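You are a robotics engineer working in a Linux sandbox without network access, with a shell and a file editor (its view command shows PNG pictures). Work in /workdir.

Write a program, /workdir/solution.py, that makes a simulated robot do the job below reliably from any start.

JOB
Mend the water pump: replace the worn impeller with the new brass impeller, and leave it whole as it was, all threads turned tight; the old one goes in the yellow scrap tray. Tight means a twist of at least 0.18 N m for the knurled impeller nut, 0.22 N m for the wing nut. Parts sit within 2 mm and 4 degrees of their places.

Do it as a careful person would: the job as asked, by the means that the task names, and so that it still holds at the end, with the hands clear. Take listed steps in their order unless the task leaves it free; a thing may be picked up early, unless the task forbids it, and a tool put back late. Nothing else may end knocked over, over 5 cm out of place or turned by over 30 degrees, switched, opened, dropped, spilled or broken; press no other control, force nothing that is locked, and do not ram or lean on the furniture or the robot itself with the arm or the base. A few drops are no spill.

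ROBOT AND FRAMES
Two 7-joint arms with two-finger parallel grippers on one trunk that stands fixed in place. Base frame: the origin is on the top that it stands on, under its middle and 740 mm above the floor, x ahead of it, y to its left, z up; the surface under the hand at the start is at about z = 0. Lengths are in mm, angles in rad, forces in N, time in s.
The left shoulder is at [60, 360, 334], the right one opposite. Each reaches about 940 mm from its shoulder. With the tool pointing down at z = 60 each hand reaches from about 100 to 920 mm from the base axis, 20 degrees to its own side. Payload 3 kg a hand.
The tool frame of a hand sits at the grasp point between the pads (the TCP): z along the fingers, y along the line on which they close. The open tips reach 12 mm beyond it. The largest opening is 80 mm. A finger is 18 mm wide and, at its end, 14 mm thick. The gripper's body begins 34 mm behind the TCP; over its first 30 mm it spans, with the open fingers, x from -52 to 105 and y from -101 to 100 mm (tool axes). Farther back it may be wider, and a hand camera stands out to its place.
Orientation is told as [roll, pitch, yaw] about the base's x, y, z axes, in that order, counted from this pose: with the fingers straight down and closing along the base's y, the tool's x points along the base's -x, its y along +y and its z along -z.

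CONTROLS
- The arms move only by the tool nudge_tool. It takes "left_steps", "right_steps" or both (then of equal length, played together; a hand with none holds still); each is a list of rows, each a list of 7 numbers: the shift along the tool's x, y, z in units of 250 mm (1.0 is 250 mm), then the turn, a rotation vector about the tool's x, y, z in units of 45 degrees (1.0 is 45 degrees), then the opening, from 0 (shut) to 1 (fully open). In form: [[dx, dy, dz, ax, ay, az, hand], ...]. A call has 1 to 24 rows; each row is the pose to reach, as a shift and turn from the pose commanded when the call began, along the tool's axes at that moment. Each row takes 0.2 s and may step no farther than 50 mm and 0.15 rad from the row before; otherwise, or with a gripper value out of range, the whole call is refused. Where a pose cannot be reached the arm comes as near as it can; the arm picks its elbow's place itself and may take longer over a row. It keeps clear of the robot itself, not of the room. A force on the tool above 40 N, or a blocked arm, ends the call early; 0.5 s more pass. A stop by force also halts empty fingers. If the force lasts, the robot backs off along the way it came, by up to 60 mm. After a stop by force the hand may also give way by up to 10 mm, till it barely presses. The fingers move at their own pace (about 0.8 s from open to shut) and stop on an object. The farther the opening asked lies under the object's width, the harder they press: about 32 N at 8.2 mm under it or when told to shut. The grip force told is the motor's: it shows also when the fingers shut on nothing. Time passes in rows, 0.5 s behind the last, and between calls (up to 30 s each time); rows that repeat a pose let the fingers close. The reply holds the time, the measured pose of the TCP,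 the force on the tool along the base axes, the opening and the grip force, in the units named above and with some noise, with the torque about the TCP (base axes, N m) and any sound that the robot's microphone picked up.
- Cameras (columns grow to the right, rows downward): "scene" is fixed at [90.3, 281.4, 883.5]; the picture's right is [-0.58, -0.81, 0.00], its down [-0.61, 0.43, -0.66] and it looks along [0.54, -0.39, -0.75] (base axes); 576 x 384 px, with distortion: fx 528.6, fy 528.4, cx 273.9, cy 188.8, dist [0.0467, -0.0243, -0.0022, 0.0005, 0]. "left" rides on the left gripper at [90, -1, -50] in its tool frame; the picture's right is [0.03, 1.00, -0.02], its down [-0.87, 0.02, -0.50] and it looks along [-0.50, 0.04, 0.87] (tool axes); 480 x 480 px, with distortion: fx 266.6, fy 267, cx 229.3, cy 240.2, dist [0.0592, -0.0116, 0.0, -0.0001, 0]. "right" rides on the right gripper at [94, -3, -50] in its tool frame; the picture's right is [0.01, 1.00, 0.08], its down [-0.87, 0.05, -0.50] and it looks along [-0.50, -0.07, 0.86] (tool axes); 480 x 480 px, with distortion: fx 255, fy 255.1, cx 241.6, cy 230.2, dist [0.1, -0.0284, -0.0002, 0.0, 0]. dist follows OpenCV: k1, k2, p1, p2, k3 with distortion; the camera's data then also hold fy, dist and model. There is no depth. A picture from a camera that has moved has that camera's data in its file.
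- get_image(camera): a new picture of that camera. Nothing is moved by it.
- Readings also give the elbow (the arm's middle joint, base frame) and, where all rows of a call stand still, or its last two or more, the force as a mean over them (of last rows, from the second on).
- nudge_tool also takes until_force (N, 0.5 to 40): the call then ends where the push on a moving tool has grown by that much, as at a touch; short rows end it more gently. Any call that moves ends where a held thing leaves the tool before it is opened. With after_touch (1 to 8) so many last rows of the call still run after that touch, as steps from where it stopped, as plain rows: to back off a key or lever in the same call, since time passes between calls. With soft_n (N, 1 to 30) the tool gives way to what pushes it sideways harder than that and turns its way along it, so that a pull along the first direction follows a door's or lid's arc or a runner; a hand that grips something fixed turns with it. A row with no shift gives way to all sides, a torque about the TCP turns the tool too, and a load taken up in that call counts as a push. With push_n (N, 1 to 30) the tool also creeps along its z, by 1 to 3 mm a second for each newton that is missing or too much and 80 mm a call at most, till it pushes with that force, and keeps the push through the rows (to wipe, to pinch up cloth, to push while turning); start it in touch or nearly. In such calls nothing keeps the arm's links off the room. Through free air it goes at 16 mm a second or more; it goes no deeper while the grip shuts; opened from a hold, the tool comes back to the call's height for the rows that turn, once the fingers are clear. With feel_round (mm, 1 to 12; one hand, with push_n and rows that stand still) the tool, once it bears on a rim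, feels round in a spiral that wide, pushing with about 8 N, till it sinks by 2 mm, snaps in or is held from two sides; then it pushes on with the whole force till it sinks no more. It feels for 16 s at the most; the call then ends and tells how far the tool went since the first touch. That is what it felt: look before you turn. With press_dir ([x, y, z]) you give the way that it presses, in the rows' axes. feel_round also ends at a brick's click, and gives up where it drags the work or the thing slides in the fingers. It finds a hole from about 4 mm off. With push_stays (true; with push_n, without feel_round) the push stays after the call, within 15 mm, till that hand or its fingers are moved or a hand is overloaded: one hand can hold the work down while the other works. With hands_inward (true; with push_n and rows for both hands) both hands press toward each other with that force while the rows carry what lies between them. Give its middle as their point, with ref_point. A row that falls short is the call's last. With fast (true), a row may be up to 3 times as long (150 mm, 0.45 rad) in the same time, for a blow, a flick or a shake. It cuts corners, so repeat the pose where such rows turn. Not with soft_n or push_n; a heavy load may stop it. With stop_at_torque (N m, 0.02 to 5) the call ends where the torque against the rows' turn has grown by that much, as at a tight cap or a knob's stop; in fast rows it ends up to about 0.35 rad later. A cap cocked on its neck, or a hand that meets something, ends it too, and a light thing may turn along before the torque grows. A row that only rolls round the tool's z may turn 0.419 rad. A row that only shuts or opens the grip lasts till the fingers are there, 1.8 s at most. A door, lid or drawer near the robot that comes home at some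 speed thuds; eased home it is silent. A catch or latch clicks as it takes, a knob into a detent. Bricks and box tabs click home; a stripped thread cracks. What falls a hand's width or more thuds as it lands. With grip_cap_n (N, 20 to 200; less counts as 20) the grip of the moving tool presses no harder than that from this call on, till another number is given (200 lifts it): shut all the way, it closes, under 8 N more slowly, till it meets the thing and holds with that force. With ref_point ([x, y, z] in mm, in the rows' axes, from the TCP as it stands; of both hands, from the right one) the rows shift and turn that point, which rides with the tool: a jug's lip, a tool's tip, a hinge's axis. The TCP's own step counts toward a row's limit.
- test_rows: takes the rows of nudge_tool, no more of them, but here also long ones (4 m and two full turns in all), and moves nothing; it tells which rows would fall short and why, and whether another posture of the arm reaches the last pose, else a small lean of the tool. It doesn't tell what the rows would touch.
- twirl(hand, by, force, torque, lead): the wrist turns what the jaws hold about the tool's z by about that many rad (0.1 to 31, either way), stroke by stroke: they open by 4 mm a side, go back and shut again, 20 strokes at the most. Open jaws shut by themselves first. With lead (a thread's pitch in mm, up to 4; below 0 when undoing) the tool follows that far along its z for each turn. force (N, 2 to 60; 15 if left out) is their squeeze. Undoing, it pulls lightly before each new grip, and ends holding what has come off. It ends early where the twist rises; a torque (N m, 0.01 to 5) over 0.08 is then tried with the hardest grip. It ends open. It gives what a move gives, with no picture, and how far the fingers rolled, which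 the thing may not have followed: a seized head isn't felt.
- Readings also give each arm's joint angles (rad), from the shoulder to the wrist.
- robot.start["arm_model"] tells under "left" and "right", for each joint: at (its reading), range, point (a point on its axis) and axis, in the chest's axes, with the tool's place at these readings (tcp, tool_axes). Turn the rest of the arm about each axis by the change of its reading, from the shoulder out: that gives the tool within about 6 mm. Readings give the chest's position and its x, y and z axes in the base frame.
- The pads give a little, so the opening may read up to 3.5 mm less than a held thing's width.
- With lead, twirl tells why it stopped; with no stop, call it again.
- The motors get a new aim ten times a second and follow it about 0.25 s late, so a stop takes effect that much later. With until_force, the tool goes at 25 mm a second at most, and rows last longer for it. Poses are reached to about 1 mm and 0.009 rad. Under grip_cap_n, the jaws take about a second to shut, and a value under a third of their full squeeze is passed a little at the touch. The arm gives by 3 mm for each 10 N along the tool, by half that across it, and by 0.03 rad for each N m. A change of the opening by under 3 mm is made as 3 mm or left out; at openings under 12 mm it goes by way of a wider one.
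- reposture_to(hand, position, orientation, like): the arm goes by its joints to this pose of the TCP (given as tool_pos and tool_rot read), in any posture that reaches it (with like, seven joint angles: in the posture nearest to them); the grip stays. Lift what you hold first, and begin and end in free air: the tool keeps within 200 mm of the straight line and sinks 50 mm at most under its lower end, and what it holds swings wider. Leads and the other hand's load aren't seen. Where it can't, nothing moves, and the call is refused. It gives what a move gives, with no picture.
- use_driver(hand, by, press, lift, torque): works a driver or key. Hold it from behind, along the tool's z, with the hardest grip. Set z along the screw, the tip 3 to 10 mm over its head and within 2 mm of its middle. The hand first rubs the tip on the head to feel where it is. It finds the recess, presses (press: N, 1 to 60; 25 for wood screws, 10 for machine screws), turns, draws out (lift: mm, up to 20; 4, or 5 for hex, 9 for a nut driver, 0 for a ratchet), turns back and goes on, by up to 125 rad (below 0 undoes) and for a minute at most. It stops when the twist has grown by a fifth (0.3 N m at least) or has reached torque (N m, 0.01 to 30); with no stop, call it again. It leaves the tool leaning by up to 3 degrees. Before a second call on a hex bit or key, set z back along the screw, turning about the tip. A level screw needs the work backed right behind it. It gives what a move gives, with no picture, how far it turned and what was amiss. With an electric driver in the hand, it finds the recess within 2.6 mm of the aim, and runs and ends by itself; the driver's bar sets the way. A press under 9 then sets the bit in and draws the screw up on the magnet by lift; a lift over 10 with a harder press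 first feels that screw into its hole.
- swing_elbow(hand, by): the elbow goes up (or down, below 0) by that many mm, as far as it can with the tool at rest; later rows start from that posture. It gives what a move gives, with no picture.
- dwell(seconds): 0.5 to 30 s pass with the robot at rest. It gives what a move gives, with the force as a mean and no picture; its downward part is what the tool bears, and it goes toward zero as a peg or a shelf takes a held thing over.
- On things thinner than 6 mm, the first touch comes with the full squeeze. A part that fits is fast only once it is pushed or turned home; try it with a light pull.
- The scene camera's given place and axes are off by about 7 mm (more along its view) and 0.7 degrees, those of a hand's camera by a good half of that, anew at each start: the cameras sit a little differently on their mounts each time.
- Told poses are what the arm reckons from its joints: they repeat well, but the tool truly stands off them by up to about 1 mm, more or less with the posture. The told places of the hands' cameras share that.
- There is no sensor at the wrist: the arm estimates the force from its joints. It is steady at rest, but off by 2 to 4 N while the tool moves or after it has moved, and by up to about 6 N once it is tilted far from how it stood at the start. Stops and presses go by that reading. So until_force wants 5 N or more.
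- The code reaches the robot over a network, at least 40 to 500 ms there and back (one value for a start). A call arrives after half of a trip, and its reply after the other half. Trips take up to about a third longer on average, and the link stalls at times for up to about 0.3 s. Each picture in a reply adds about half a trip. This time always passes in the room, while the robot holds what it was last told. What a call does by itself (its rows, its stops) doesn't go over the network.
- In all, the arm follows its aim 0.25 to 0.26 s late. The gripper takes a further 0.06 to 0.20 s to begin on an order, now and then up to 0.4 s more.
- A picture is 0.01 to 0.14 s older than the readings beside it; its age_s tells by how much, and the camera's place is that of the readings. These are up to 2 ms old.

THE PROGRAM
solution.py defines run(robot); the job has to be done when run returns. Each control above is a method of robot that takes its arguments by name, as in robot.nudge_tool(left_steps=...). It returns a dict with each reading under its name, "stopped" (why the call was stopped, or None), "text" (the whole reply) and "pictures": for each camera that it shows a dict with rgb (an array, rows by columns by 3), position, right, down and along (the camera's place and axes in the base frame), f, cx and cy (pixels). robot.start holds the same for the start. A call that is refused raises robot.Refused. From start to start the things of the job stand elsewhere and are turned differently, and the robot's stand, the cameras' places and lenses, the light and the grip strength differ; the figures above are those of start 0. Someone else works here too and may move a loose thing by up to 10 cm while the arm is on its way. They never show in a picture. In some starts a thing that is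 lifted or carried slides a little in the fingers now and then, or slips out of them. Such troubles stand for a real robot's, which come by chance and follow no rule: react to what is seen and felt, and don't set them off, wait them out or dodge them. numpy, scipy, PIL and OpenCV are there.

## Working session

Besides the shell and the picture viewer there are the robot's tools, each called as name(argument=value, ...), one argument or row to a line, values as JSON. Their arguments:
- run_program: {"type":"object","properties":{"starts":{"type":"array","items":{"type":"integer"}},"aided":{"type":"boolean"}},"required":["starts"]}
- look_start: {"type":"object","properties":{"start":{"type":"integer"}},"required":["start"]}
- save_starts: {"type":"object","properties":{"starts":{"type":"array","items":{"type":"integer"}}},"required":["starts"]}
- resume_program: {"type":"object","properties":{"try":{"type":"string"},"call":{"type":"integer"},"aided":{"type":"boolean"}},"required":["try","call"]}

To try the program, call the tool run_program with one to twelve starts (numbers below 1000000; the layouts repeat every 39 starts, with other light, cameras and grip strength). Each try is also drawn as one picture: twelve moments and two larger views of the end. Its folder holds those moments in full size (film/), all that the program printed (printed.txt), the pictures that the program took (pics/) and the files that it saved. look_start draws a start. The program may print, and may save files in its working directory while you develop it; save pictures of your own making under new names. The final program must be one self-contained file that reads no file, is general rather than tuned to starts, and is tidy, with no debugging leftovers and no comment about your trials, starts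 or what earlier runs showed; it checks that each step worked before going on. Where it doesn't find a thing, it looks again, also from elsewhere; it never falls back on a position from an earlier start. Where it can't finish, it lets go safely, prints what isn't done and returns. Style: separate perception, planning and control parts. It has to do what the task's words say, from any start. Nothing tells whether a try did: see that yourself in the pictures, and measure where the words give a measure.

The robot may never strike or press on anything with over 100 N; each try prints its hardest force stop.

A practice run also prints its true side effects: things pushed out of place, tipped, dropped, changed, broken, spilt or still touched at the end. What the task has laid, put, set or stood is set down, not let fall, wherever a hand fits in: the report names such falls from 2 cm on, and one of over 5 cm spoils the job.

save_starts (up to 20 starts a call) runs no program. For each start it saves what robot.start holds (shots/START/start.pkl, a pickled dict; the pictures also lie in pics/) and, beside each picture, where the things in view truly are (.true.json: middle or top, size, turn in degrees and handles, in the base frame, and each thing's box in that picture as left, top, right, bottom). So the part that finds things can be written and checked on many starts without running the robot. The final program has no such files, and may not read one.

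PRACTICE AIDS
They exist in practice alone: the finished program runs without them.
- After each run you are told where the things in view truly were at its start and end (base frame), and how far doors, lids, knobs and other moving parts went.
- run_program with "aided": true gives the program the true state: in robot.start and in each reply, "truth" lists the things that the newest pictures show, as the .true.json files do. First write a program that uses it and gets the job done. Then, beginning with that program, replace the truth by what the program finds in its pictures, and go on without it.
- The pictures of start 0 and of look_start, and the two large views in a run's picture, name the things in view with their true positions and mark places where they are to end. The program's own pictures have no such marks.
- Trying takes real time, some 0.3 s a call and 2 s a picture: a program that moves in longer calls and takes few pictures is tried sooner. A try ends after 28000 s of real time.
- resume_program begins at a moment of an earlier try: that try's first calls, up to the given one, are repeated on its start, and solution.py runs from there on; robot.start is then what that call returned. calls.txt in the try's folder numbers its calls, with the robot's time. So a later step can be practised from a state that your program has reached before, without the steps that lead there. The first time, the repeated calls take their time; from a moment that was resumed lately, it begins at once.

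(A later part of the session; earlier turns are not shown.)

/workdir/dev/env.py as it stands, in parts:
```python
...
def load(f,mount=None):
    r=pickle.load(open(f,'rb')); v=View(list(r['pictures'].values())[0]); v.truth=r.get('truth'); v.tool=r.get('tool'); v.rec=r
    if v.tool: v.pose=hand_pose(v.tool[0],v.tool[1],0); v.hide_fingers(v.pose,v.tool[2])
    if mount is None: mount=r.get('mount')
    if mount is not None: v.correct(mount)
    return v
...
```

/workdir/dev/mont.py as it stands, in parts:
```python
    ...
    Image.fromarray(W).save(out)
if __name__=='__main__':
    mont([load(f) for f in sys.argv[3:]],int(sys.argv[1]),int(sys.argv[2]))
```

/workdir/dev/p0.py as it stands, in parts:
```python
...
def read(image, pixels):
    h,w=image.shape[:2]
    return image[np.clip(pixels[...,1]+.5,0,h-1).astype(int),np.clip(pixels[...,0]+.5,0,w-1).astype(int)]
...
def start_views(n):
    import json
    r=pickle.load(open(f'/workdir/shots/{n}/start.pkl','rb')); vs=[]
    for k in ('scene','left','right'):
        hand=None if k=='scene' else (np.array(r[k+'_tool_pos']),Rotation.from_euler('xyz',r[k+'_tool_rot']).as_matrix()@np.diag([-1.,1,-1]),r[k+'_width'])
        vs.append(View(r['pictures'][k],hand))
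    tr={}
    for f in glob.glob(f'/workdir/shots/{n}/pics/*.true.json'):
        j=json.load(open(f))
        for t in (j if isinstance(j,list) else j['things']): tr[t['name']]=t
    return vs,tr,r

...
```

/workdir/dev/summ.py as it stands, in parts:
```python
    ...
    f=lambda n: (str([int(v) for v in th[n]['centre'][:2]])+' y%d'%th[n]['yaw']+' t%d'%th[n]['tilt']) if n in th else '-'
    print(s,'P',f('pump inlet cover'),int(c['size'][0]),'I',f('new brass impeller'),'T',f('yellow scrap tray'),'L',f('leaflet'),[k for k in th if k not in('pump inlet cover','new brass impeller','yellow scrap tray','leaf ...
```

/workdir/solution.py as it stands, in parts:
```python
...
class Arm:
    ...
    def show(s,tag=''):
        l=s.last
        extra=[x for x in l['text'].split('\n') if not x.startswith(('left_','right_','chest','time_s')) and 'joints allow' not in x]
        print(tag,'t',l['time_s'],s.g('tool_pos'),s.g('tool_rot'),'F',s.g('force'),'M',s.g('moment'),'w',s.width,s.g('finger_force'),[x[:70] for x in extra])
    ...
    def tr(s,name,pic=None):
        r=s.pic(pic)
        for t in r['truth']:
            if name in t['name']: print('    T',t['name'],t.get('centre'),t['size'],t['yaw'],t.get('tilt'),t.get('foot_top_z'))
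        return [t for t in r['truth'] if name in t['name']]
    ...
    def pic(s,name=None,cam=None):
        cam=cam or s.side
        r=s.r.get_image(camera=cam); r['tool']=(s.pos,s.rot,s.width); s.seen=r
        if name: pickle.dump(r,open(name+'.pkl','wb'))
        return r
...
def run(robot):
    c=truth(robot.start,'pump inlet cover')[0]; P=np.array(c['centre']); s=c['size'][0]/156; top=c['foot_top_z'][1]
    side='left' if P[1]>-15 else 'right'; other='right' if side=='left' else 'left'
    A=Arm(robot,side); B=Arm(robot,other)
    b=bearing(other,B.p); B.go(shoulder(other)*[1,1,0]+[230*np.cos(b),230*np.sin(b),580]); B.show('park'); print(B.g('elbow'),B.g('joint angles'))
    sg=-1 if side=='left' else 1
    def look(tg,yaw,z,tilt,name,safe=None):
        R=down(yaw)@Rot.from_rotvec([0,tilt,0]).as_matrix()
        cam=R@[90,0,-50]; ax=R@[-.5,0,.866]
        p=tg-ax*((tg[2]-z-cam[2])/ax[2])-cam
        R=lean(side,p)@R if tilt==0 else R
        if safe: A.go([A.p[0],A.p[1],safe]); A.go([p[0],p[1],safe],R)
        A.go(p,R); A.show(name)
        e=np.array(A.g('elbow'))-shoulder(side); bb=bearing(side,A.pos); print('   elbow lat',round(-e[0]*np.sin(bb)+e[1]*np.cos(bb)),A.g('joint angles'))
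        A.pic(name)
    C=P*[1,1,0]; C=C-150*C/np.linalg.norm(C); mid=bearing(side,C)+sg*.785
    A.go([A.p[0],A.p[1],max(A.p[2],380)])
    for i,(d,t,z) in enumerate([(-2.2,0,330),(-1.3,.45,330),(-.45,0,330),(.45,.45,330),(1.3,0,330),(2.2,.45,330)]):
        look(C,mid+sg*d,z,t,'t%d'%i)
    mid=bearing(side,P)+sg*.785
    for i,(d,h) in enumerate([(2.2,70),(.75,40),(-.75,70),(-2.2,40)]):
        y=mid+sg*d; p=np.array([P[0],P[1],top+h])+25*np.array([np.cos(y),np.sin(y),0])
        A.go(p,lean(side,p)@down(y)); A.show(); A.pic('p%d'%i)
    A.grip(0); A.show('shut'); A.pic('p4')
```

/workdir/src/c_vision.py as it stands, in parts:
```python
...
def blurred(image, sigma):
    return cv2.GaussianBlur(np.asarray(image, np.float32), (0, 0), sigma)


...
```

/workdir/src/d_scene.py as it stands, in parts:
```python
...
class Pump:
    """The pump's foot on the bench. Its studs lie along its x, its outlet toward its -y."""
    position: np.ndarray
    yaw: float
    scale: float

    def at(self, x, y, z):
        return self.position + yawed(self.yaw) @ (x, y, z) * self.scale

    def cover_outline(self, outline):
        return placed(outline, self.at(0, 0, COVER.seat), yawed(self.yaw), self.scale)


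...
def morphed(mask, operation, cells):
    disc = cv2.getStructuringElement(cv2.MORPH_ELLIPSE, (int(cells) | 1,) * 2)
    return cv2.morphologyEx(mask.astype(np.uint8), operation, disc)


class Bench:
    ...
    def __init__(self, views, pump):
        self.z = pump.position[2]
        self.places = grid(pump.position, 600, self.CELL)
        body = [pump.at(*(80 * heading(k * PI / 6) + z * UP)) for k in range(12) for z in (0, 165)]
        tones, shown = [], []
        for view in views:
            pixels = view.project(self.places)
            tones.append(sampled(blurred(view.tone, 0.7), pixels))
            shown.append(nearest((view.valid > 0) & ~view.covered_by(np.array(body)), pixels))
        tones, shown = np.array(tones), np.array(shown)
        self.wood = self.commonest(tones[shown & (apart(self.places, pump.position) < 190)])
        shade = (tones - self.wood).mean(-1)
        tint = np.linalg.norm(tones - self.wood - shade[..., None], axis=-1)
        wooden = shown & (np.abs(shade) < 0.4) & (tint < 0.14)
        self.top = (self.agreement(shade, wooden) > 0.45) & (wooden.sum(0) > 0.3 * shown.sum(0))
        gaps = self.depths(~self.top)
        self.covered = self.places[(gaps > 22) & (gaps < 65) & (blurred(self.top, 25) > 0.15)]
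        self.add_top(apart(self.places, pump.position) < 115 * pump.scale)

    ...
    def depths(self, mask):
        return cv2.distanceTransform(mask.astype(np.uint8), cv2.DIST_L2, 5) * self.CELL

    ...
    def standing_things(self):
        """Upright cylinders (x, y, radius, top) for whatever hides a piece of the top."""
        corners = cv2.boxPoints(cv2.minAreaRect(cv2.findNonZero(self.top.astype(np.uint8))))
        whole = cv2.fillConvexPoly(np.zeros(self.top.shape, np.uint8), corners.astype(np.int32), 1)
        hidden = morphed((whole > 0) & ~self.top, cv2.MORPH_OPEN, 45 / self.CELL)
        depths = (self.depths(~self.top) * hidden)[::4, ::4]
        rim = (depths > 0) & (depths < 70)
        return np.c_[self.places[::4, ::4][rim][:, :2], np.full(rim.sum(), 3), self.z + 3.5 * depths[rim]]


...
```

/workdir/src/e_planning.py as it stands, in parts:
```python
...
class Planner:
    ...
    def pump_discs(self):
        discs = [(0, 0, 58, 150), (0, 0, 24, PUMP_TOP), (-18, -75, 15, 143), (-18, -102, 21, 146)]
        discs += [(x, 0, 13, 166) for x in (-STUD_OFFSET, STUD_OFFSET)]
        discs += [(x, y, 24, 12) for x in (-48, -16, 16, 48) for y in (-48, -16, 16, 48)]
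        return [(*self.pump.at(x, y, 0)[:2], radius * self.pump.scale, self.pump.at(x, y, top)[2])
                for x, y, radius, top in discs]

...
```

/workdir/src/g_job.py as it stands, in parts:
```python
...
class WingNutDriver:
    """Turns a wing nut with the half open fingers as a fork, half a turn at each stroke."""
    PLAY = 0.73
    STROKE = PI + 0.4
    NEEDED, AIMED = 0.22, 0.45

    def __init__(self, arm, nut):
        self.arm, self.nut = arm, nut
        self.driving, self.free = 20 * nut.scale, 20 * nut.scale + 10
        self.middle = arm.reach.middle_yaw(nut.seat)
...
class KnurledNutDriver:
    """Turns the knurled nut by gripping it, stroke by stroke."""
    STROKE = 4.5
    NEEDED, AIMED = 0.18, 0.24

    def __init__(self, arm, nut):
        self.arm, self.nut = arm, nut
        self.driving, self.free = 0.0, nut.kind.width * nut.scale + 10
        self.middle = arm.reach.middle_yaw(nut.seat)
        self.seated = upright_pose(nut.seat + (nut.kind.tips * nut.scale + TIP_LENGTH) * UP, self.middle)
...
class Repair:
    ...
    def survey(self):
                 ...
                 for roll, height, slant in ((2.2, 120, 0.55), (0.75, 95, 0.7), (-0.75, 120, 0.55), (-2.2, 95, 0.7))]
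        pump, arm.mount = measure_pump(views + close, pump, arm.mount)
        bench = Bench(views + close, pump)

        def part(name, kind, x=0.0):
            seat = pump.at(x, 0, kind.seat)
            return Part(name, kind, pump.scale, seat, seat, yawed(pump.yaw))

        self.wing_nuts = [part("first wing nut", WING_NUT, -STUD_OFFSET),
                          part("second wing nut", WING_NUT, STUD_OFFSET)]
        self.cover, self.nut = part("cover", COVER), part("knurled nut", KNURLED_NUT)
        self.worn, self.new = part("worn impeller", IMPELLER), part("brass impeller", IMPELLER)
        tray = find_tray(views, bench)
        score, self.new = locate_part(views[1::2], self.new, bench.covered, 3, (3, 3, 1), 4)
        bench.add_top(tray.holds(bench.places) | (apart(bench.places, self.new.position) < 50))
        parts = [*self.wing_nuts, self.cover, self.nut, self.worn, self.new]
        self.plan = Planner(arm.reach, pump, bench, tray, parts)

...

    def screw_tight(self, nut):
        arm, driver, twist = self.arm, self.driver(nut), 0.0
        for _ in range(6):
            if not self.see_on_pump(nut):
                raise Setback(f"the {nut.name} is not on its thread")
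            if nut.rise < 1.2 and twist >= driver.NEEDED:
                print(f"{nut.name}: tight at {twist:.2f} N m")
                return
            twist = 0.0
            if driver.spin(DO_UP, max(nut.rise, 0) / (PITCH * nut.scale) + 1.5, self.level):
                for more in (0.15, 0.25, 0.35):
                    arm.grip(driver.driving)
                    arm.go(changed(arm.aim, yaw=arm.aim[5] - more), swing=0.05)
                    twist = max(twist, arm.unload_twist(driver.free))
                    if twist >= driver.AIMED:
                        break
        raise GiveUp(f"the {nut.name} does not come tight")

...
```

View /workdir/dev/a.png

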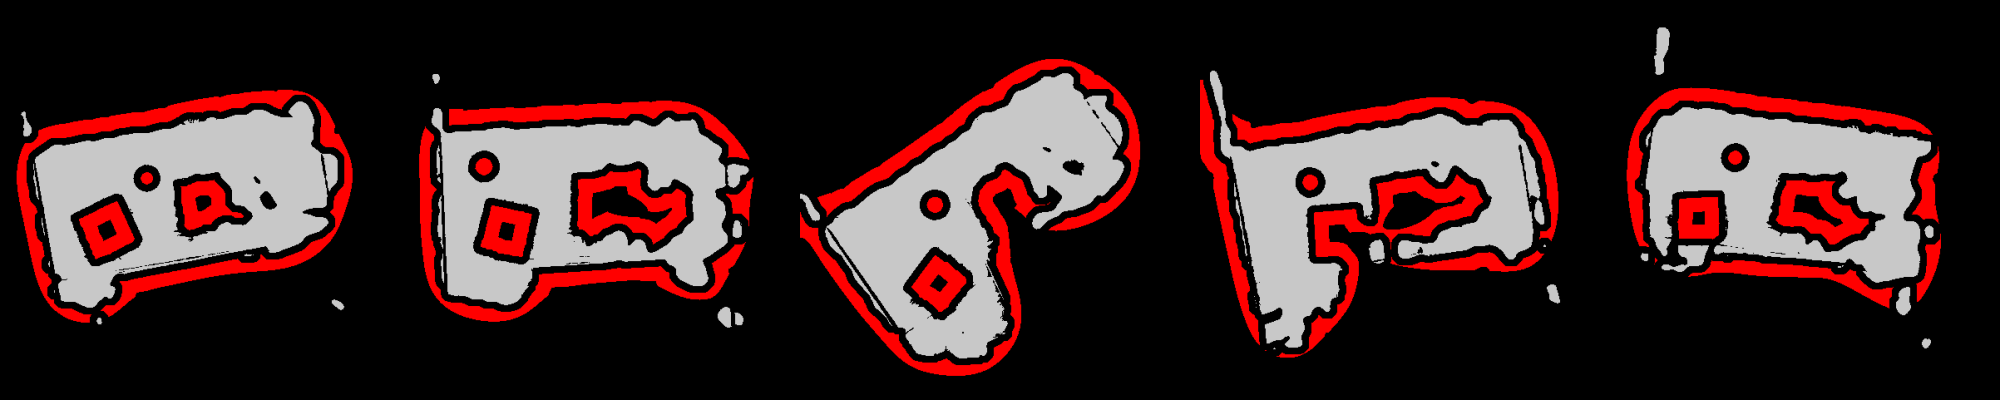

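```bash
cd /workdir/dev; python3 -W ignore t_scene.py 2>&1
```

```text
0 sight [-1.97  6.68  3.22] 1.013 9.2 -170.0 0.82
  far [1.39 0.67 1.04] 1.004 10.1 [ 4.85 -0.93  4.95]
  all [ 0.17  0.05 -0.06] 0.996 9.9 [ 5.42 -0.79  7.81] 0.74 0.31739736 -0.12737226
  tray [-0.1  -2.56] 154.6 [157.0, 157.0, 31.0]
  new 19544 0.73 [ 0.87  0.36 -0.74] 0.5
  wing 0.46 [-0.04  0.01 -0.12] -0.1
  wing 0.43 [-0.18  0.14  0.6 ] 0.0
    w1 [639.41 -16.44 158.86  -0.    -0.    -0.58] [755.17 155.05  14.17   0.    -0.     0.52] 0.0
    w2 [770.94   6.55 158.86  -0.    -0.    -0.46] [605.17 135.05  14.17   0.    -0.     1.31] 0.8
    c [705.17  -4.95 174.8    0.    -0.     0.17] [345.17  55.05  39.58   0.    -0.     0.17] 0.0
    k [705.17  -4.95 162.64   0.    -0.     0.17] [475.17 115.05  14.67   0.    -0.    -0.79] 7.1
    worn [705.17  -4.95 148.1    0.    -0.     0.17] [430.9  -88.56  30.13   0.    -0.    -0.26] 0.0
    new [545.87  60.36  25.71  -0.    -0.    -0.11] 28.02677420411517
  times [0.39 0.58 2.19 0.32 0.22 9.83 0.71 1.38]
1 sight [ 2.89 -0.9   6.14] 1.116 3.4 -178.0 0.74
  far [-1.33  0.75 -2.08] 1.128 2.5 [ 2.06 -1.    8.14]
  all [-0.14  0.27 -0.49] 1.137 2.4 [ 1.68 -0.9   4.75] 0.77 0.3308022 -0.21967936
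  tray [-1.65 -1.26] 152.6 [155.0, 155.0, 31.0]
  new 23300 0.69 [-0.48 -0.81 -0.33] 0.6
  wing 0.57 [-0.    0.04  0.16] 0.6
  wing 0.54 [-0.08  0.13  0.36] 0.5
    w1 [ 627.76 -176.89  169.63    0.     -0.      0.31] [ 563.86 -283.73    4.58    0.     -0.     -1.05] 46.1
    w2 [ 779.95 -170.56  169.63    0.     -0.      0.26] [ 313.86 -163.73    4.58    0.     -0.      0.52] 14.2
    c [ 703.86 -173.73  187.82    0.     -0.      0.04] [523.86 -73.73  33.57   0.    -0.     0.04] 1.7
    k [ 703.86 -173.73  173.95    0.     -0.      1.09] [643.86 -23.73   5.15   0.    -0.     1.05] 5.5
    worn [ 703.86 -173.73  157.36    0.     -0.      1.09] [ 430.35 -259.26   22.22    0.     -0.      0.52] 0.3
    new [356.52 -73.81  18.16   0.    -0.     1.48] 26.900455348800456
  times [ 0.32  0.57  2.32  0.29  0.22 11.9   0.69  2.23]
5 sight [-4.88  2.81 -1.05] 1.084 34.4 -145.0 0.77
  far [3.21 1.08 3.15] 1.135 34.5 [  3.5    1.05 -14.31]
  all [-0.18  0.24 -0.77] 1.111 34.6 [ 2.47  0.51 -5.15] 0.75 0.37291908 -0.16650629
  tray [ 0.17 -2.79] 145.6 [148.0, 148.0, 29.0]
  new 20181 0.74 [ 0.05 -0.47 -1.06] 0.9
  wing 0.46 [-0.02  0.15  0.18] -0.6
  wing 0.45 [ 0.29 -0.19  0.47] -0.5
    w1 [695.56 294.95 171.23  -0.    -0.    -0.1 ] [756.82 517.24   9.91   0.    -0.     0.79] 0.0
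    w2 [818.08 379.52 171.23   0.    -0.     0.03] [656.82 -12.76   9.91   0.    -0.    -0.52] 8.3
    c [756.82 337.24 189.     0.    -0.     0.6 ] [426.82 227.24  38.24   0.    -0.     0.6 ] 0.0
    k [756.82 337.24 175.45   0.    -0.     0.87] [596.82 407.24  10.46   0.    -0.     1.57] 9.9
    worn [756.82 337.24 159.23   0.    -0.     0.87] [574.17  96.21  27.24   0.    -0.     0.26] 1.1
    new [562.05 322.53  23.05   0.    -0.     0.42] 26.333840167173967
  times [0.32 0.54 2.01 0.27 0.21 9.87 0.66 1.66]
8 sight [-5.13  3.05  1.9 ] 1.078 9.2 -170.0 0.78
  far [-0.38 -0.17 -0.71] 1.09 10.5 [ 1.86 -4.31 -1.04]
  all [-0.78 -0.32 -1.66] 1.089 10.3 [ 1.86 -4.53  0.59] 0.74 0.41474032 -0.17159128
  tray [-3.83 -0.38] 154.8 [156.0, 156.0, 32.0]
  new 22553 0.64 [-1.65  0.72 -1.17] 1.7
  wing 0.56 [ 0.01 -0.02  2.76] 0.1
  wing 0.42 [ 0.06 -0.12  1.14] 0.4
    w1 [666.45 -17.31 167.11  -0.    -0.    -0.56] [578.22  85.68   9.04   0.    -0.     0.79] 8.1
    w2 [810.     8.68 168.07  -0.07  -0.14  -0.44] [408.22 -34.32  10.    -0.    -0.16  -0.  ] 17.1
    c [738.22  -4.32 184.53   0.    -0.     0.18] [ 418.22 -244.32   36.8     0.     -0.      0.18] 3.6
    k [738.22  -4.32 171.25   0.    -0.     0.18] [378.22  35.68   9.58   0.    -0.    -0.26] 15.3
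    worn [738.22  -4.32 155.35   0.    -0.     0.18] [548.17 -94.38  26.1    0.    -0.    -0.52] 0.3
    new [469.35  48.72  22.61  -0.    -0.    -0.67] 30.299340364589824
  times [ 0.3   0.51  2.14  0.25  0.22 11.65  0.64  3.07]
12 sight [ 0.07  3.63 -1.2 ] 0.986 173.0 172.0 0.72
  far [-0.73  0.21 -2.44] 1.018 352.3 [ 4.58 -0.9  -5.89]
  all [ 0.9  -0.57 -0.13] 1.028 352.3 [  3.95   0.11 -11.28] 0.72 0.27791834 -0.22468233
  tray [2.33 0.01] 146.3 [142.0, 142.0, 32.0]
  new 19897 0.69 [ 1.36 -1.25 -0.33] -0.0
  wing 0.57 [ 0.07 -0.06 -0.1 ] 0.5
  wing 0.48 [0.1  0.14 1.97] 0.2
    w1 [ 547.65 -283.31  157.72    0.     -0.      0.16] [ 515.9  -142.57    8.47    0.     -0.      0.26] 1.1
    w2 [ 684.14 -301.82  157.72    0.     -0.      0.09] [ 455.9  -362.57    8.47    0.     -0.     -0.  ] 8.9
    c [ 615.9  -292.57  174.16   -0.     -0.     -0.13] [ 275.9  -122.57   34.68    0.     -0.     -0.13] 3.1
    k [ 615.9  -292.57  162.82   -0.16    0.12    0.91] [ 715.9  -142.57   10.18   -0.2     0.      1.57] 12.7
    worn [ 615.9  -292.57  146.62    0.     -0.      0.91] [ 322.33 -336.99   24.8     0.     -0.     -1.05] 7.8
    new [ 421.36 -166.25   20.57    0.     -0.      1.48] 24.539366111513047
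  times [ 0.33  0.57  2.27  0.27  0.22 10.29  0.66  2.4 ]
```

View /workdir/dev/a.png

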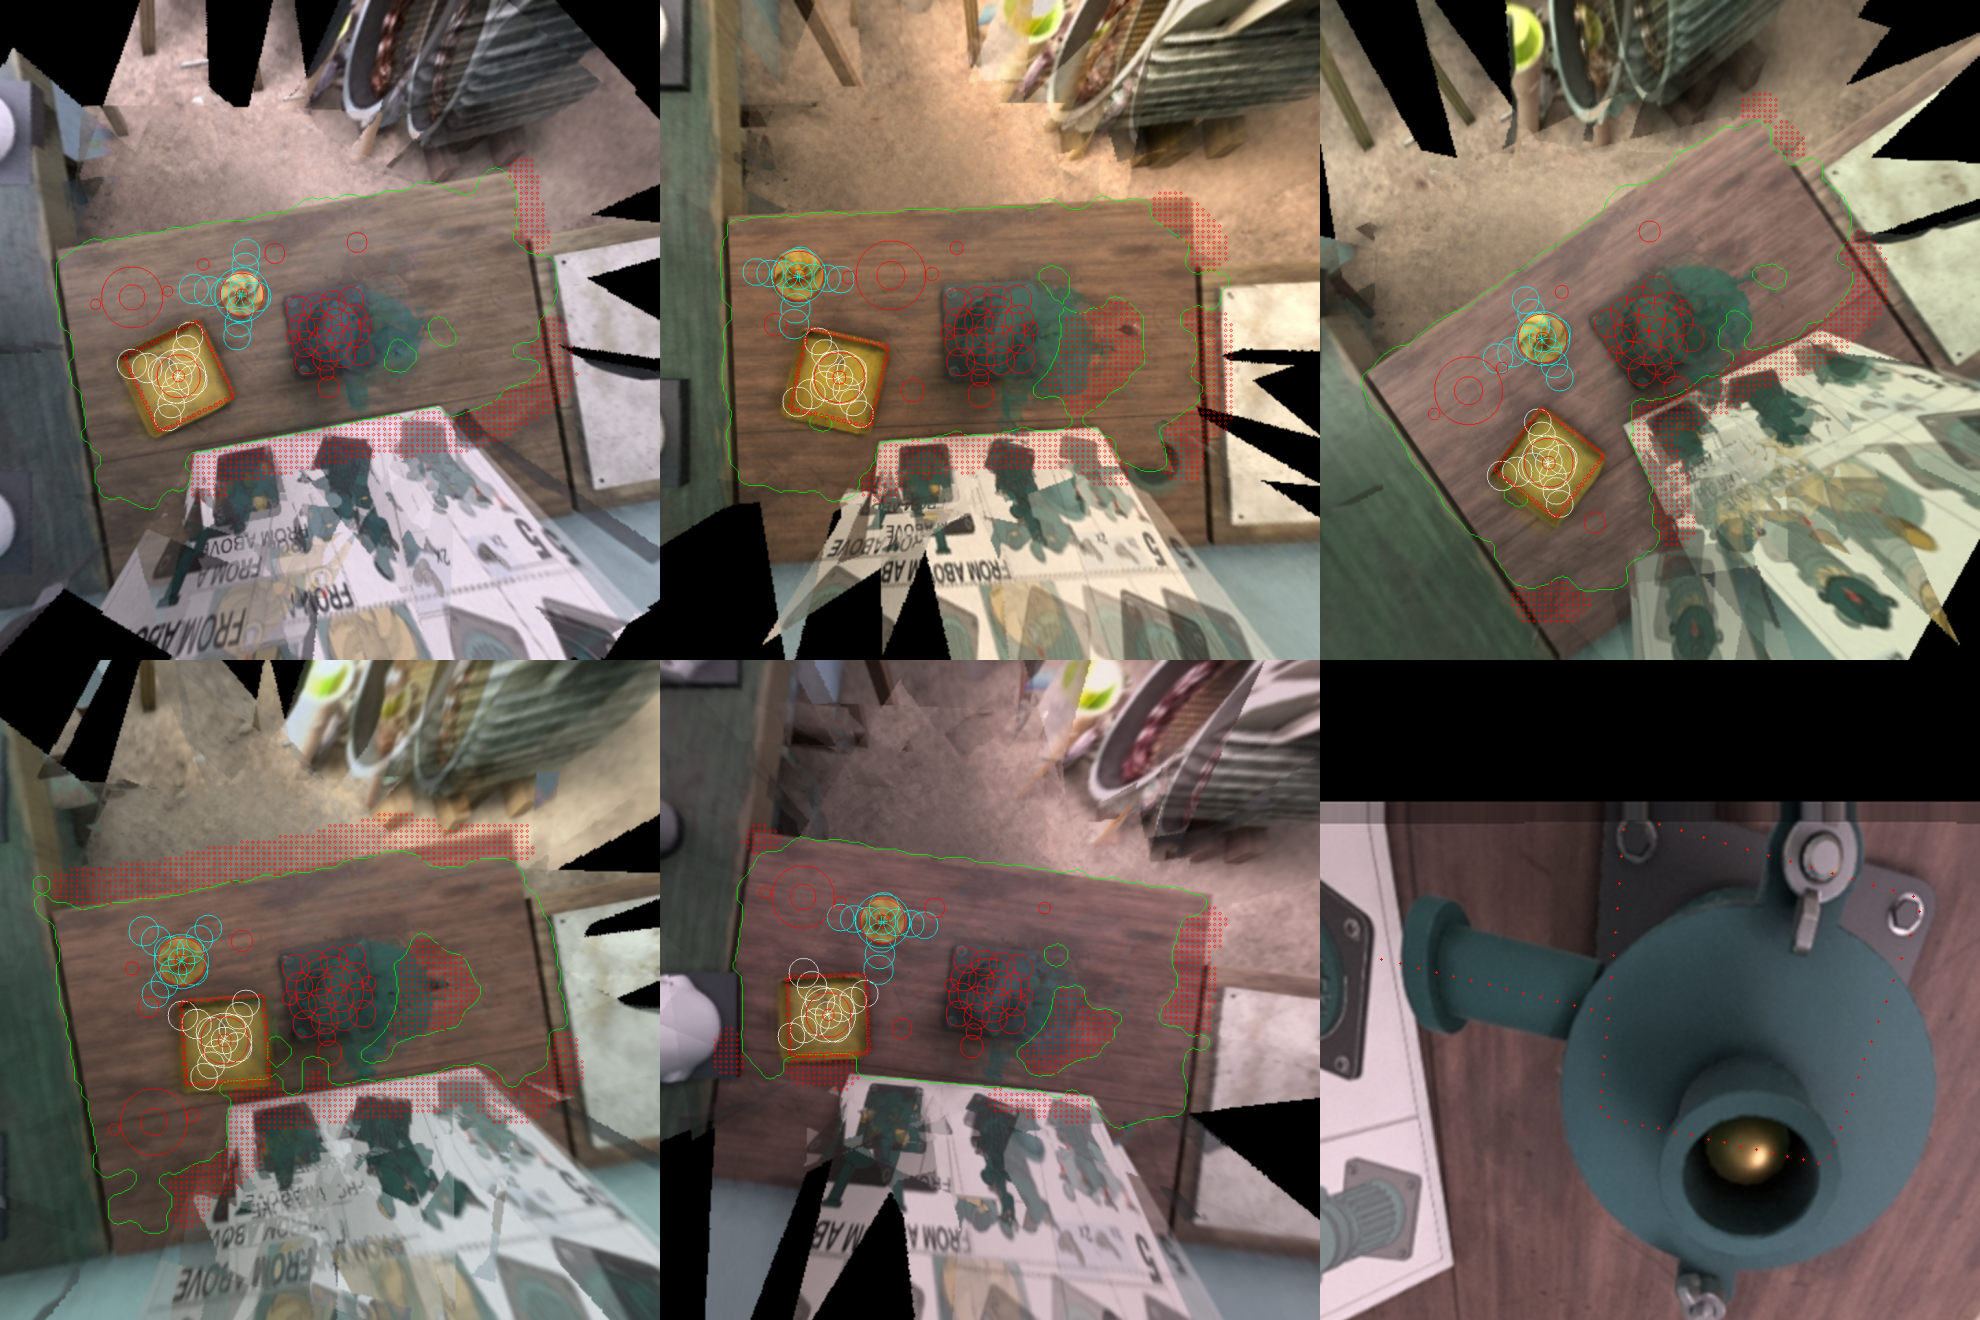

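```bash
cd /workdir/src && python3 - <<'E'
s=open('d_scene.py').read()
s=s.replace("""& (wooden.sum(0) > 0.3 * shown.sum(0))
        gaps = self.depths(~self.top)
        self.covered = self.places[(gaps > 22) & (gaps < 65) & (blurred(self.top, 25) > 0.15)]
""","""& wooden.any(0)
        gaps = self.depths(~self.top | (wooden.sum(0) < 0.5 * shown.sum(0)))
        self.covered = self.places[(gaps > 25) & (gaps < 60) & (blurred(self.top, 30) > 0.3)]
""")
s=s.replace("cv2.minAreaRect(cv2.findNonZero(self.top.astype(np.uint8))))","cv2.minAreaRect(cv2.findNonZero(morphed(self.top, cv2.MORPH_OPEN, 30))))")
open('d_scene.py','w').write(s)
s=open('e_planning.py').read()
s=s.replace("(x, y, 24, 12) for x in (-48, -16, 16, 48) for y in (-48, -16, 16, 48)","(x, y, 24, 14) for x in (-56, -19, 19, 56) for y in (-56, -19, 19, 56)").replace("(-18, -102, 21, 146)","(-18, -100, 20, 146)")
open('e_planning.py','w').write(s)
E
cd .. && df -h /workdir | tail -1 && cat > dev/debug.py <<'E'


# ---- development harness ----
import pickle as _pk, sys as _sys, time as _time, traceback as _tb
_log = open("log.pkl", "wb")
_state = {"n": 0, "job": None}
def _put(**k):
    _pk.dump(k, _log); _log.flush()
def _stack():
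    f = _sys._getframe(2); out = []
    while f:
        if f.f_globals is globals() and not f.f_code.co_name.startswith(("<", "_")): out.append(f.f_code.co_name)
        f = f.f_back
    return [n for n in out[::-1] if n not in ("run", "play", "go", "insist", "transfer")]
class _Proxy:
    def __init__(s, r): s._r = r; s.start = r.start; s.Refused = r.Refused
    def __getattr__(s, name):
        def _call(**kw):
            rep = getattr(s._r, name)(**kw); _state["n"] += 1; j = _state["job"]
            slim = {k: v for k, v in rep.items() if k != "pictures"}
            pics = {c: {k: v for k, v in p.items() if k != "rgb"} for c, p in (rep.get("pictures") or {}).items()}
            for c, p in (rep.get("pictures") or {}).items(): pics[c]["png"] = cv2.imencode(".png", np.asarray(p["rgb"], np.uint8))[1]
            arm = j and j.arm
            _put(kind="call", n=_state["n"], name=name, kw=kw, rep=slim, pics=pics, stack=_stack(), cpu=_time.process_time(),
                 side=arm and arm.side, pose=arm and arm.pose, width=arm and arm.width, mount=arm and arm.mount,
                 held=j and j.held and j.held.name, hold=j and j.hold and (j.hold.position.copy(), j.hold.axes.copy()))
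            return rep
        return _call
def _wrap(name):
    f = globals()[name]
    def _g(*a, **k):
        r = f(*a, **k)
        def flat(x):
            if isinstance(x, Part): return dict(name=x.name, position=x.position, axes=x.axes, seat=x.seat, scale=x.scale)
            if isinstance(x, (Pump, Tray, Hold)): return dict(vars(x))
            if isinstance(x, (tuple, list)): return [flat(y) for y in x]
            return x if isinstance(x, (float, int, np.ndarray, np.floating, str, type(None))) else None
        _put(kind="see", n=_state["n"], name=name, result=flat(r), args=flat(a), stack=_stack())
        return r
    globals()[name] = _g
for _n in ("sight_pump", "measure_pump", "find_tray", "locate_part", "locate_in_hand", "locate_loose"):
    if _n in globals(): _wrap(_n)
_init = Repair.__init__
def _init2(s, r): _init(s, r); _state["job"] = s
Repair.__init__ = _init2
_print = print
def print(*a):
    _put(kind="print", n=_state["n"], text=" ".join(map(str, a))); _print(_state["n"], *a)
_run = run
def run(robot):
    _put(kind="start", rep={k: v for k, v in robot.start.items() if k != "pictures"})
    try: _run(_Proxy(robot))
    except Exception: print(_tb.format_exc()[-900:])
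    j = _state["job"]
    if j and j.plan: _put(kind="bench", top=np.packbits(j.plan.bench.top), shape=j.plan.bench.top.shape, wood=j.plan.bench.wood, standing=j.plan.standing)
E
cat > dev/build.sh <<'E'
#!/bin/bash
cd /workdir
if [ "$1" = final ]; then cat src/*.py > solution.py; else cat src/*.py dev/debug.py $1 > solution.py; fi
python3 -m py_compile solution.py && wc -l solution.py
E
chmod +x dev/build.sh; dev/build.sh
cat > dev/lg.py <<'E'
"""python3 dev/lg.py RUNDIR [from to] : compact call log"""
import sys,pickle,glob,numpy as np
from scipy.spatial.transform import Rotation
np.set_printoptions(suppress=True,precision=1,linewidth=250)
def records(d):
    if not d.startswith('/'): d=glob.glob('/workdir/runs/'+d)[0]
    out=[]
    with open(d+'/log.pkl','rb') as f:
        while 1:
            try: out.append(pickle.load(f))
            except Exception: return out
NAMES={'first wing nut':'wing nut','second wing nut':'wing nut','cover':'pump inlet cover','knurled nut':'knurled impeller nut','worn impeller':'worn impeller','brass impeller':'new brass impeller'}
def tr(truth,name,p):
    ts=[t for t in truth or [] if t['name']==NAMES.get(name,name)]
    return min(ts,key=lambda t:np.linalg.norm(np.array(t['centre'])-p)) if ts else None
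def foot(t): return np.r_[t['centre'][:2],t['foot_top_z'][0]]
def extra(rep): return [x[:150] for x in rep.get('text','').split('\n') if x and not x.startswith(('left_','right_','chest','time_s','stops so far')) and 'joints allow' not in x]
def lines(R):
    truth=None
    for r in R:
        if r['kind']=='call':
            rep=r['rep']; truth=rep.get('truth',truth); s=r['side']
            if r['name']=='get_image': yield r['n'],'pic',f"{r['n']} PIC {'/'.join(r['stack'])}"; continue
            if s is None: continue
            p=np.array(rep[s+'_tool_pos']); h=''
            if r['held']:
                t=tr(truth,r['held'],p)
                if t: h=f"HELD {(t['centre']-p)@Rotation.from_euler('xyz',rep[s+'_tool_rot']).as_matrix()@np.diag([-1,1,-1.])} tilt {t['tilt']}"
            elif 'spin' in r['stack'] or 'screw_tight' in r['stack']:
                ts=[t for t in truth or [] if 'nut' in t['name']]
                if ts: t=min(ts,key=lambda t:np.linalg.norm(np.array(t['centre'])-p)); h=f"nut {t['centre']} y{t['yaw']} t{t['tilt']}"
            yield r['n'],('stop' if extra(rep) else 'call'),f"{r['n']} t{rep['time_s']:.0f} {'/'.join(r['stack'][-3:])} {p} {' '.join('%.3f'%a for a in rep[s+'_tool_rot'])} F{np.array(rep[s+'_force']).round()} Mz{rep[s+'_moment'][2]} w{rep[s+'_width']} g{rep[s+'_finger_force']:.0f} {h} {' | '.join(x.replace('the force on the tool changed by as much as was asked','TOUCH').split('; the commanded')[0] for x in extra(rep))}"
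        elif r['kind']=='print': yield r['n'],'print',f"{r['n']} PRINT {r['text']}"
        elif r['kind']=='see':
            res=r['result']
            if r['name'].startswith('locate') and res and res[1]:
                sc,p=res; t=tr(truth,p['name'],p['position']); per=60 if 'impeller' in p['name'] else 180
                e=f"err {p['position']-foot(t)} dyaw {(np.degrees(np.arctan2(p['axes'][1,0],p['axes'][0,0]))-t['yaw']+per/2)%per-per/2:.1f} tilt {np.degrees(np.arccos(min(1,p['axes'][2,2]))):.0f}/{t['tilt']}" if t else ''
                yield r['n'],'see',f"{r['n']} SEE {r['stack'][-1]} {p['name']} {sc:.2f} {p['position']} rise {(p['position']-p['seat'])[2]:.1f} {e}"
            else: yield r['n'],'see',f"{r['n']} SEE {r['name']} {res}"
if __name__=='__main__':
    a=sys.argv; R=records(a[1])
    if len(a)>3:
        for n,k,l in lines(R):
            if int(a[2])<=n<=int(a[3]): print(l)
    else:
        for n,k,l in lines(R):
            if k in (a[2].split(',') if len(a)>2 else ('see','print','stop')): print(l)
E
```

```text
/dev/vda        252G  1.8G   80G   3% /
1351 solution.py
```

run_program(
  starts=[0,1,8],
  aided=true,
)

```text
start 0: the program ran to its end; ended at 32 s after 16 calls; force stops 0; side effects: none; picture: runs/016_start0/film.png
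truly, at the start (base frame, mm): new brass impeller middle [545.0, 60.0, 13.0], turned 98.0 degrees; pump inlet cover middle [705.0, -5.0, 158.0], turned -170.0 degrees; knurled impeller nut middle [705.0, -5.0, 158.0], turned -170.0 degrees; wing nut middle [770.0, 6.0, 154.0], turned -170.0 degrees; wing nut middle [639.0, -17.0, 154.0], turned -170.0 degrees; pan top [431.0, -86.0, 4.0], turned -154.0 degrees; leaflet middle [700.0, -284.0, 142.0], turned -169.0 degrees; yellow scrap tray middle [431.0, -86.0, 15.0], turned -154.0 degrees
truly, at the end (base frame, mm): new brass impeller middle [545.0, 60.0, 13.0], turned 98.0 degrees; pump inlet cover middle [705.0, -5.0, 158.0], turned -170.0 degrees; knurled impeller nut middle [705.0, -5.0, 158.0], turned -170.0 degrees; wing nut middle [770.0, 6.0, 154.0], turned -170.0 degrees; wing nut middle [639.0, -17.0, 154.0], turned -170.0 degrees; worn impeller middle [705.0, -5.0, 135.0], turned -170.0 degrees; pan top [431.0, -86.0, 4.0], turned -154.0 degrees; leaflet middle [700.0, -284.0, 142.0], turned -169.0 degrees; yellow scrap tray middle [431.0, -86.0, 15.0], turned -154.0 degrees
16 ion.py", line 1106, in survey
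    views = [self.look(middle, 380 + 35 * (k % 2), way * roll, 0.52 - 0.45 * (k % 2), 0.45 * (k % 2))
             ~~~~~~~~~^^^^^^^^^^^^^^^^^^^^^^^^^^^^^^^^^^^^^^^^^^^^^^^^^^^^^^^^^^^^^^^^^^^^^^^^^^^^^^^
  File "solution.py", line 1078, in look
    self.arm.travel(reach.viewpoint(target, height, reach.middle_yaw(target) + roll, slant, tilt),
    ~~~~~~~~~~~~~~~^^^^^^^^^^^^^^^^^^^^^^^^^^^^^^^^^^^^^^^^^^^^^^^^^^^^^^^^^^^^^^^^^^^^^^^^^^^^^^^
                    self.level)
                    ^^^^^^^^^^^
  File "solution.py", line 938, in travel
    self.insist(start, *[self.reach.leaned(p) for p in stations(start, end, 40, 0.12)])
    ~~~~~~~~~~~^^^^^^^^^^^^^^^^^^^^^^^^^^^^^^^^^^^^^^^^^^^^^^^^^^^^^^^^^^^^^^^^^^^^^^^^
  File "solution.py", line 929, in insist
    raise Setback("the arm was stopped on its way")
<run_path>.Setback: the arm was stopped on its way

start 1: the program ran to its end; ended at 723 s after 323 calls; force stops 0; side effects: wp nut is still touched; pressed on wally- with the arm or base; picture: runs/016_start1/film.png
truly, at the start (base frame, mm): new brass impeller middle [357.0, -73.0, 5.0], turned -156.0 degrees; pump inlet cover middle [704.0, -174.0, 171.0], turned -178.0 degrees; knurled impeller nut middle [704.0, -174.0, 173.0], turned 148.0 degrees; wing nut middle [780.0, -171.0, 167.0], turned -65.0 degrees; wing nut middle [628.0, -177.0, 166.0], turned -178.0 degrees; pan top [432.0, -258.0, -6.0], turned 167.0 degrees; yellow scrap tray middle [432.0, -258.0, 6.0], turned 167.0 degrees; leaflet middle [704.0, -451.0, 114.0], turned -176.0 degrees
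truly, at the end (base frame, mm): new brass impeller middle [357.0, -73.0, 5.0], turned -156.0 degrees; pump inlet cover middle [514.0, -73.0, 16.0], turned -178.0 degrees; knurled impeller nut middle [435.0, -340.0, 229.0], turned -45.0 degrees; wing nut middle [314.0, -164.0, 1.0], turned -150.0 degrees; wing nut middle [564.0, -284.0, 1.0], turned 166.0 degrees; worn impeller middle [704.0, -174.0, 145.0], turned -178.0 degrees; pan top [432.0, -258.0, -6.0], turned 167.0 degrees; yellow scrap tray middle [432.0, -258.0, 6.0], turned 167.0 degrees; leaflet middle [704.0, -451.0, 114.0], turned -176.0 degrees
76 trying again: the first wing nut does not come away
167 trying again: the second wing nut does not come away
277 trying again: the knurled nut does not come away
309 trying again: the arm was stopped on its way
312 trying again: the arm was stopped on its way
315 trying again: the arm was stopped on its way
318 trying again: the arm was stopped on its way
321 trying again: the arm was stopped on its way
323 not done: the knurled nut could not be put in its place

start 8: the program ran to its end; ended at 660 s after 385 calls; force stops 2, the hardest at 45 N; side effects: none; picture: runs/016_start8/film.png
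truly, at the start (base frame, mm): new brass impeller middle [471.0, 48.0, 11.0], turned -100.0 degrees; pump inlet cover middle [739.0, -4.0, 169.0], turned -170.0 degrees; knurled impeller nut middle [739.0, -4.0, 170.0], turned -100.0 degrees; wing nut middle [811.0, 9.0, 166.0], turned 138.0 degrees; wing nut middle [667.0, -17.0, 167.0], turned 91.0 degrees; pan top [552.0, -94.0, 0.0], turned -176.0 degrees; yellow scrap tray middle [552.0, -94.0, 12.0], turned -176.0 degrees
truly, at the end (base frame, mm): new brass impeller middle [471.0, 48.0, 11.0], turned -100.0 degrees; pump inlet cover middle [739.0, -4.0, 169.0], turned -170.0 degrees; knurled impeller nut middle [739.0, -4.0, 170.0], turned -100.0 degrees; wing nut middle [811.0, 9.0, 166.0], turned -163.0 degrees; wing nut middle [589.0, 105.0, 7.0], turned -30.0 degrees; pan top [552.0, -94.0, 0.0], turned -176.0 degrees; leaflet middle [793.0, -279.0, 137.0], turned -171.0 degrees; yellow scrap tray middle [552.0, -94.0, 12.0], turned -176.0 degrees
127 trying again: the second wing nut does not come away
177 trying again: the second wing nut does not come away
227 trying again: the second wing nut does not come away
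277 trying again: the second wing nut does not come away
328 trying again: the arm was stopped on its way
382 trying again: the arm was stopped on its way
385 not done: the second wing nut could not be put in its place
```

```bash
cd /workdir; ls; ls dev src runs; wc -l src/*
```

```text
__pycache__
dev
pics
runs
shots
solution.py
src
start0
dev:
a.png
build.sh
debug.py
env.py
lg.py
lib0.py
mont.py
p0.py
scenes0.png
scenes1.png
summ.py
t_b.py
t_coarse.py
t_parts.py
t_pump.py
t_scene.py
t_table.py
t_wing.py

runs:
003_start0
004_start0
005_start0
006_start0
007_start0
008_start0
009_start0
009_start8
010_start0
011_start0
012_start0
013_start0
014_start0
015_start0
015_start1
015_start12
015_start5
015_start6
015_start8
016_start0
016_start1
016_start8

src:
a_geometry.py
b_shapes.py
c_vision.py
d_scene.py
e_planning.py
f_control.py
g_job.py
   85 src/a_geometry.py
  134 src/b_shapes.py
  143 src/c_vision.py
  287 src/d_scene.py
  216 src/e_planning.py
  110 src/f_control.py
  321 src/g_job.py
 1296 total
```

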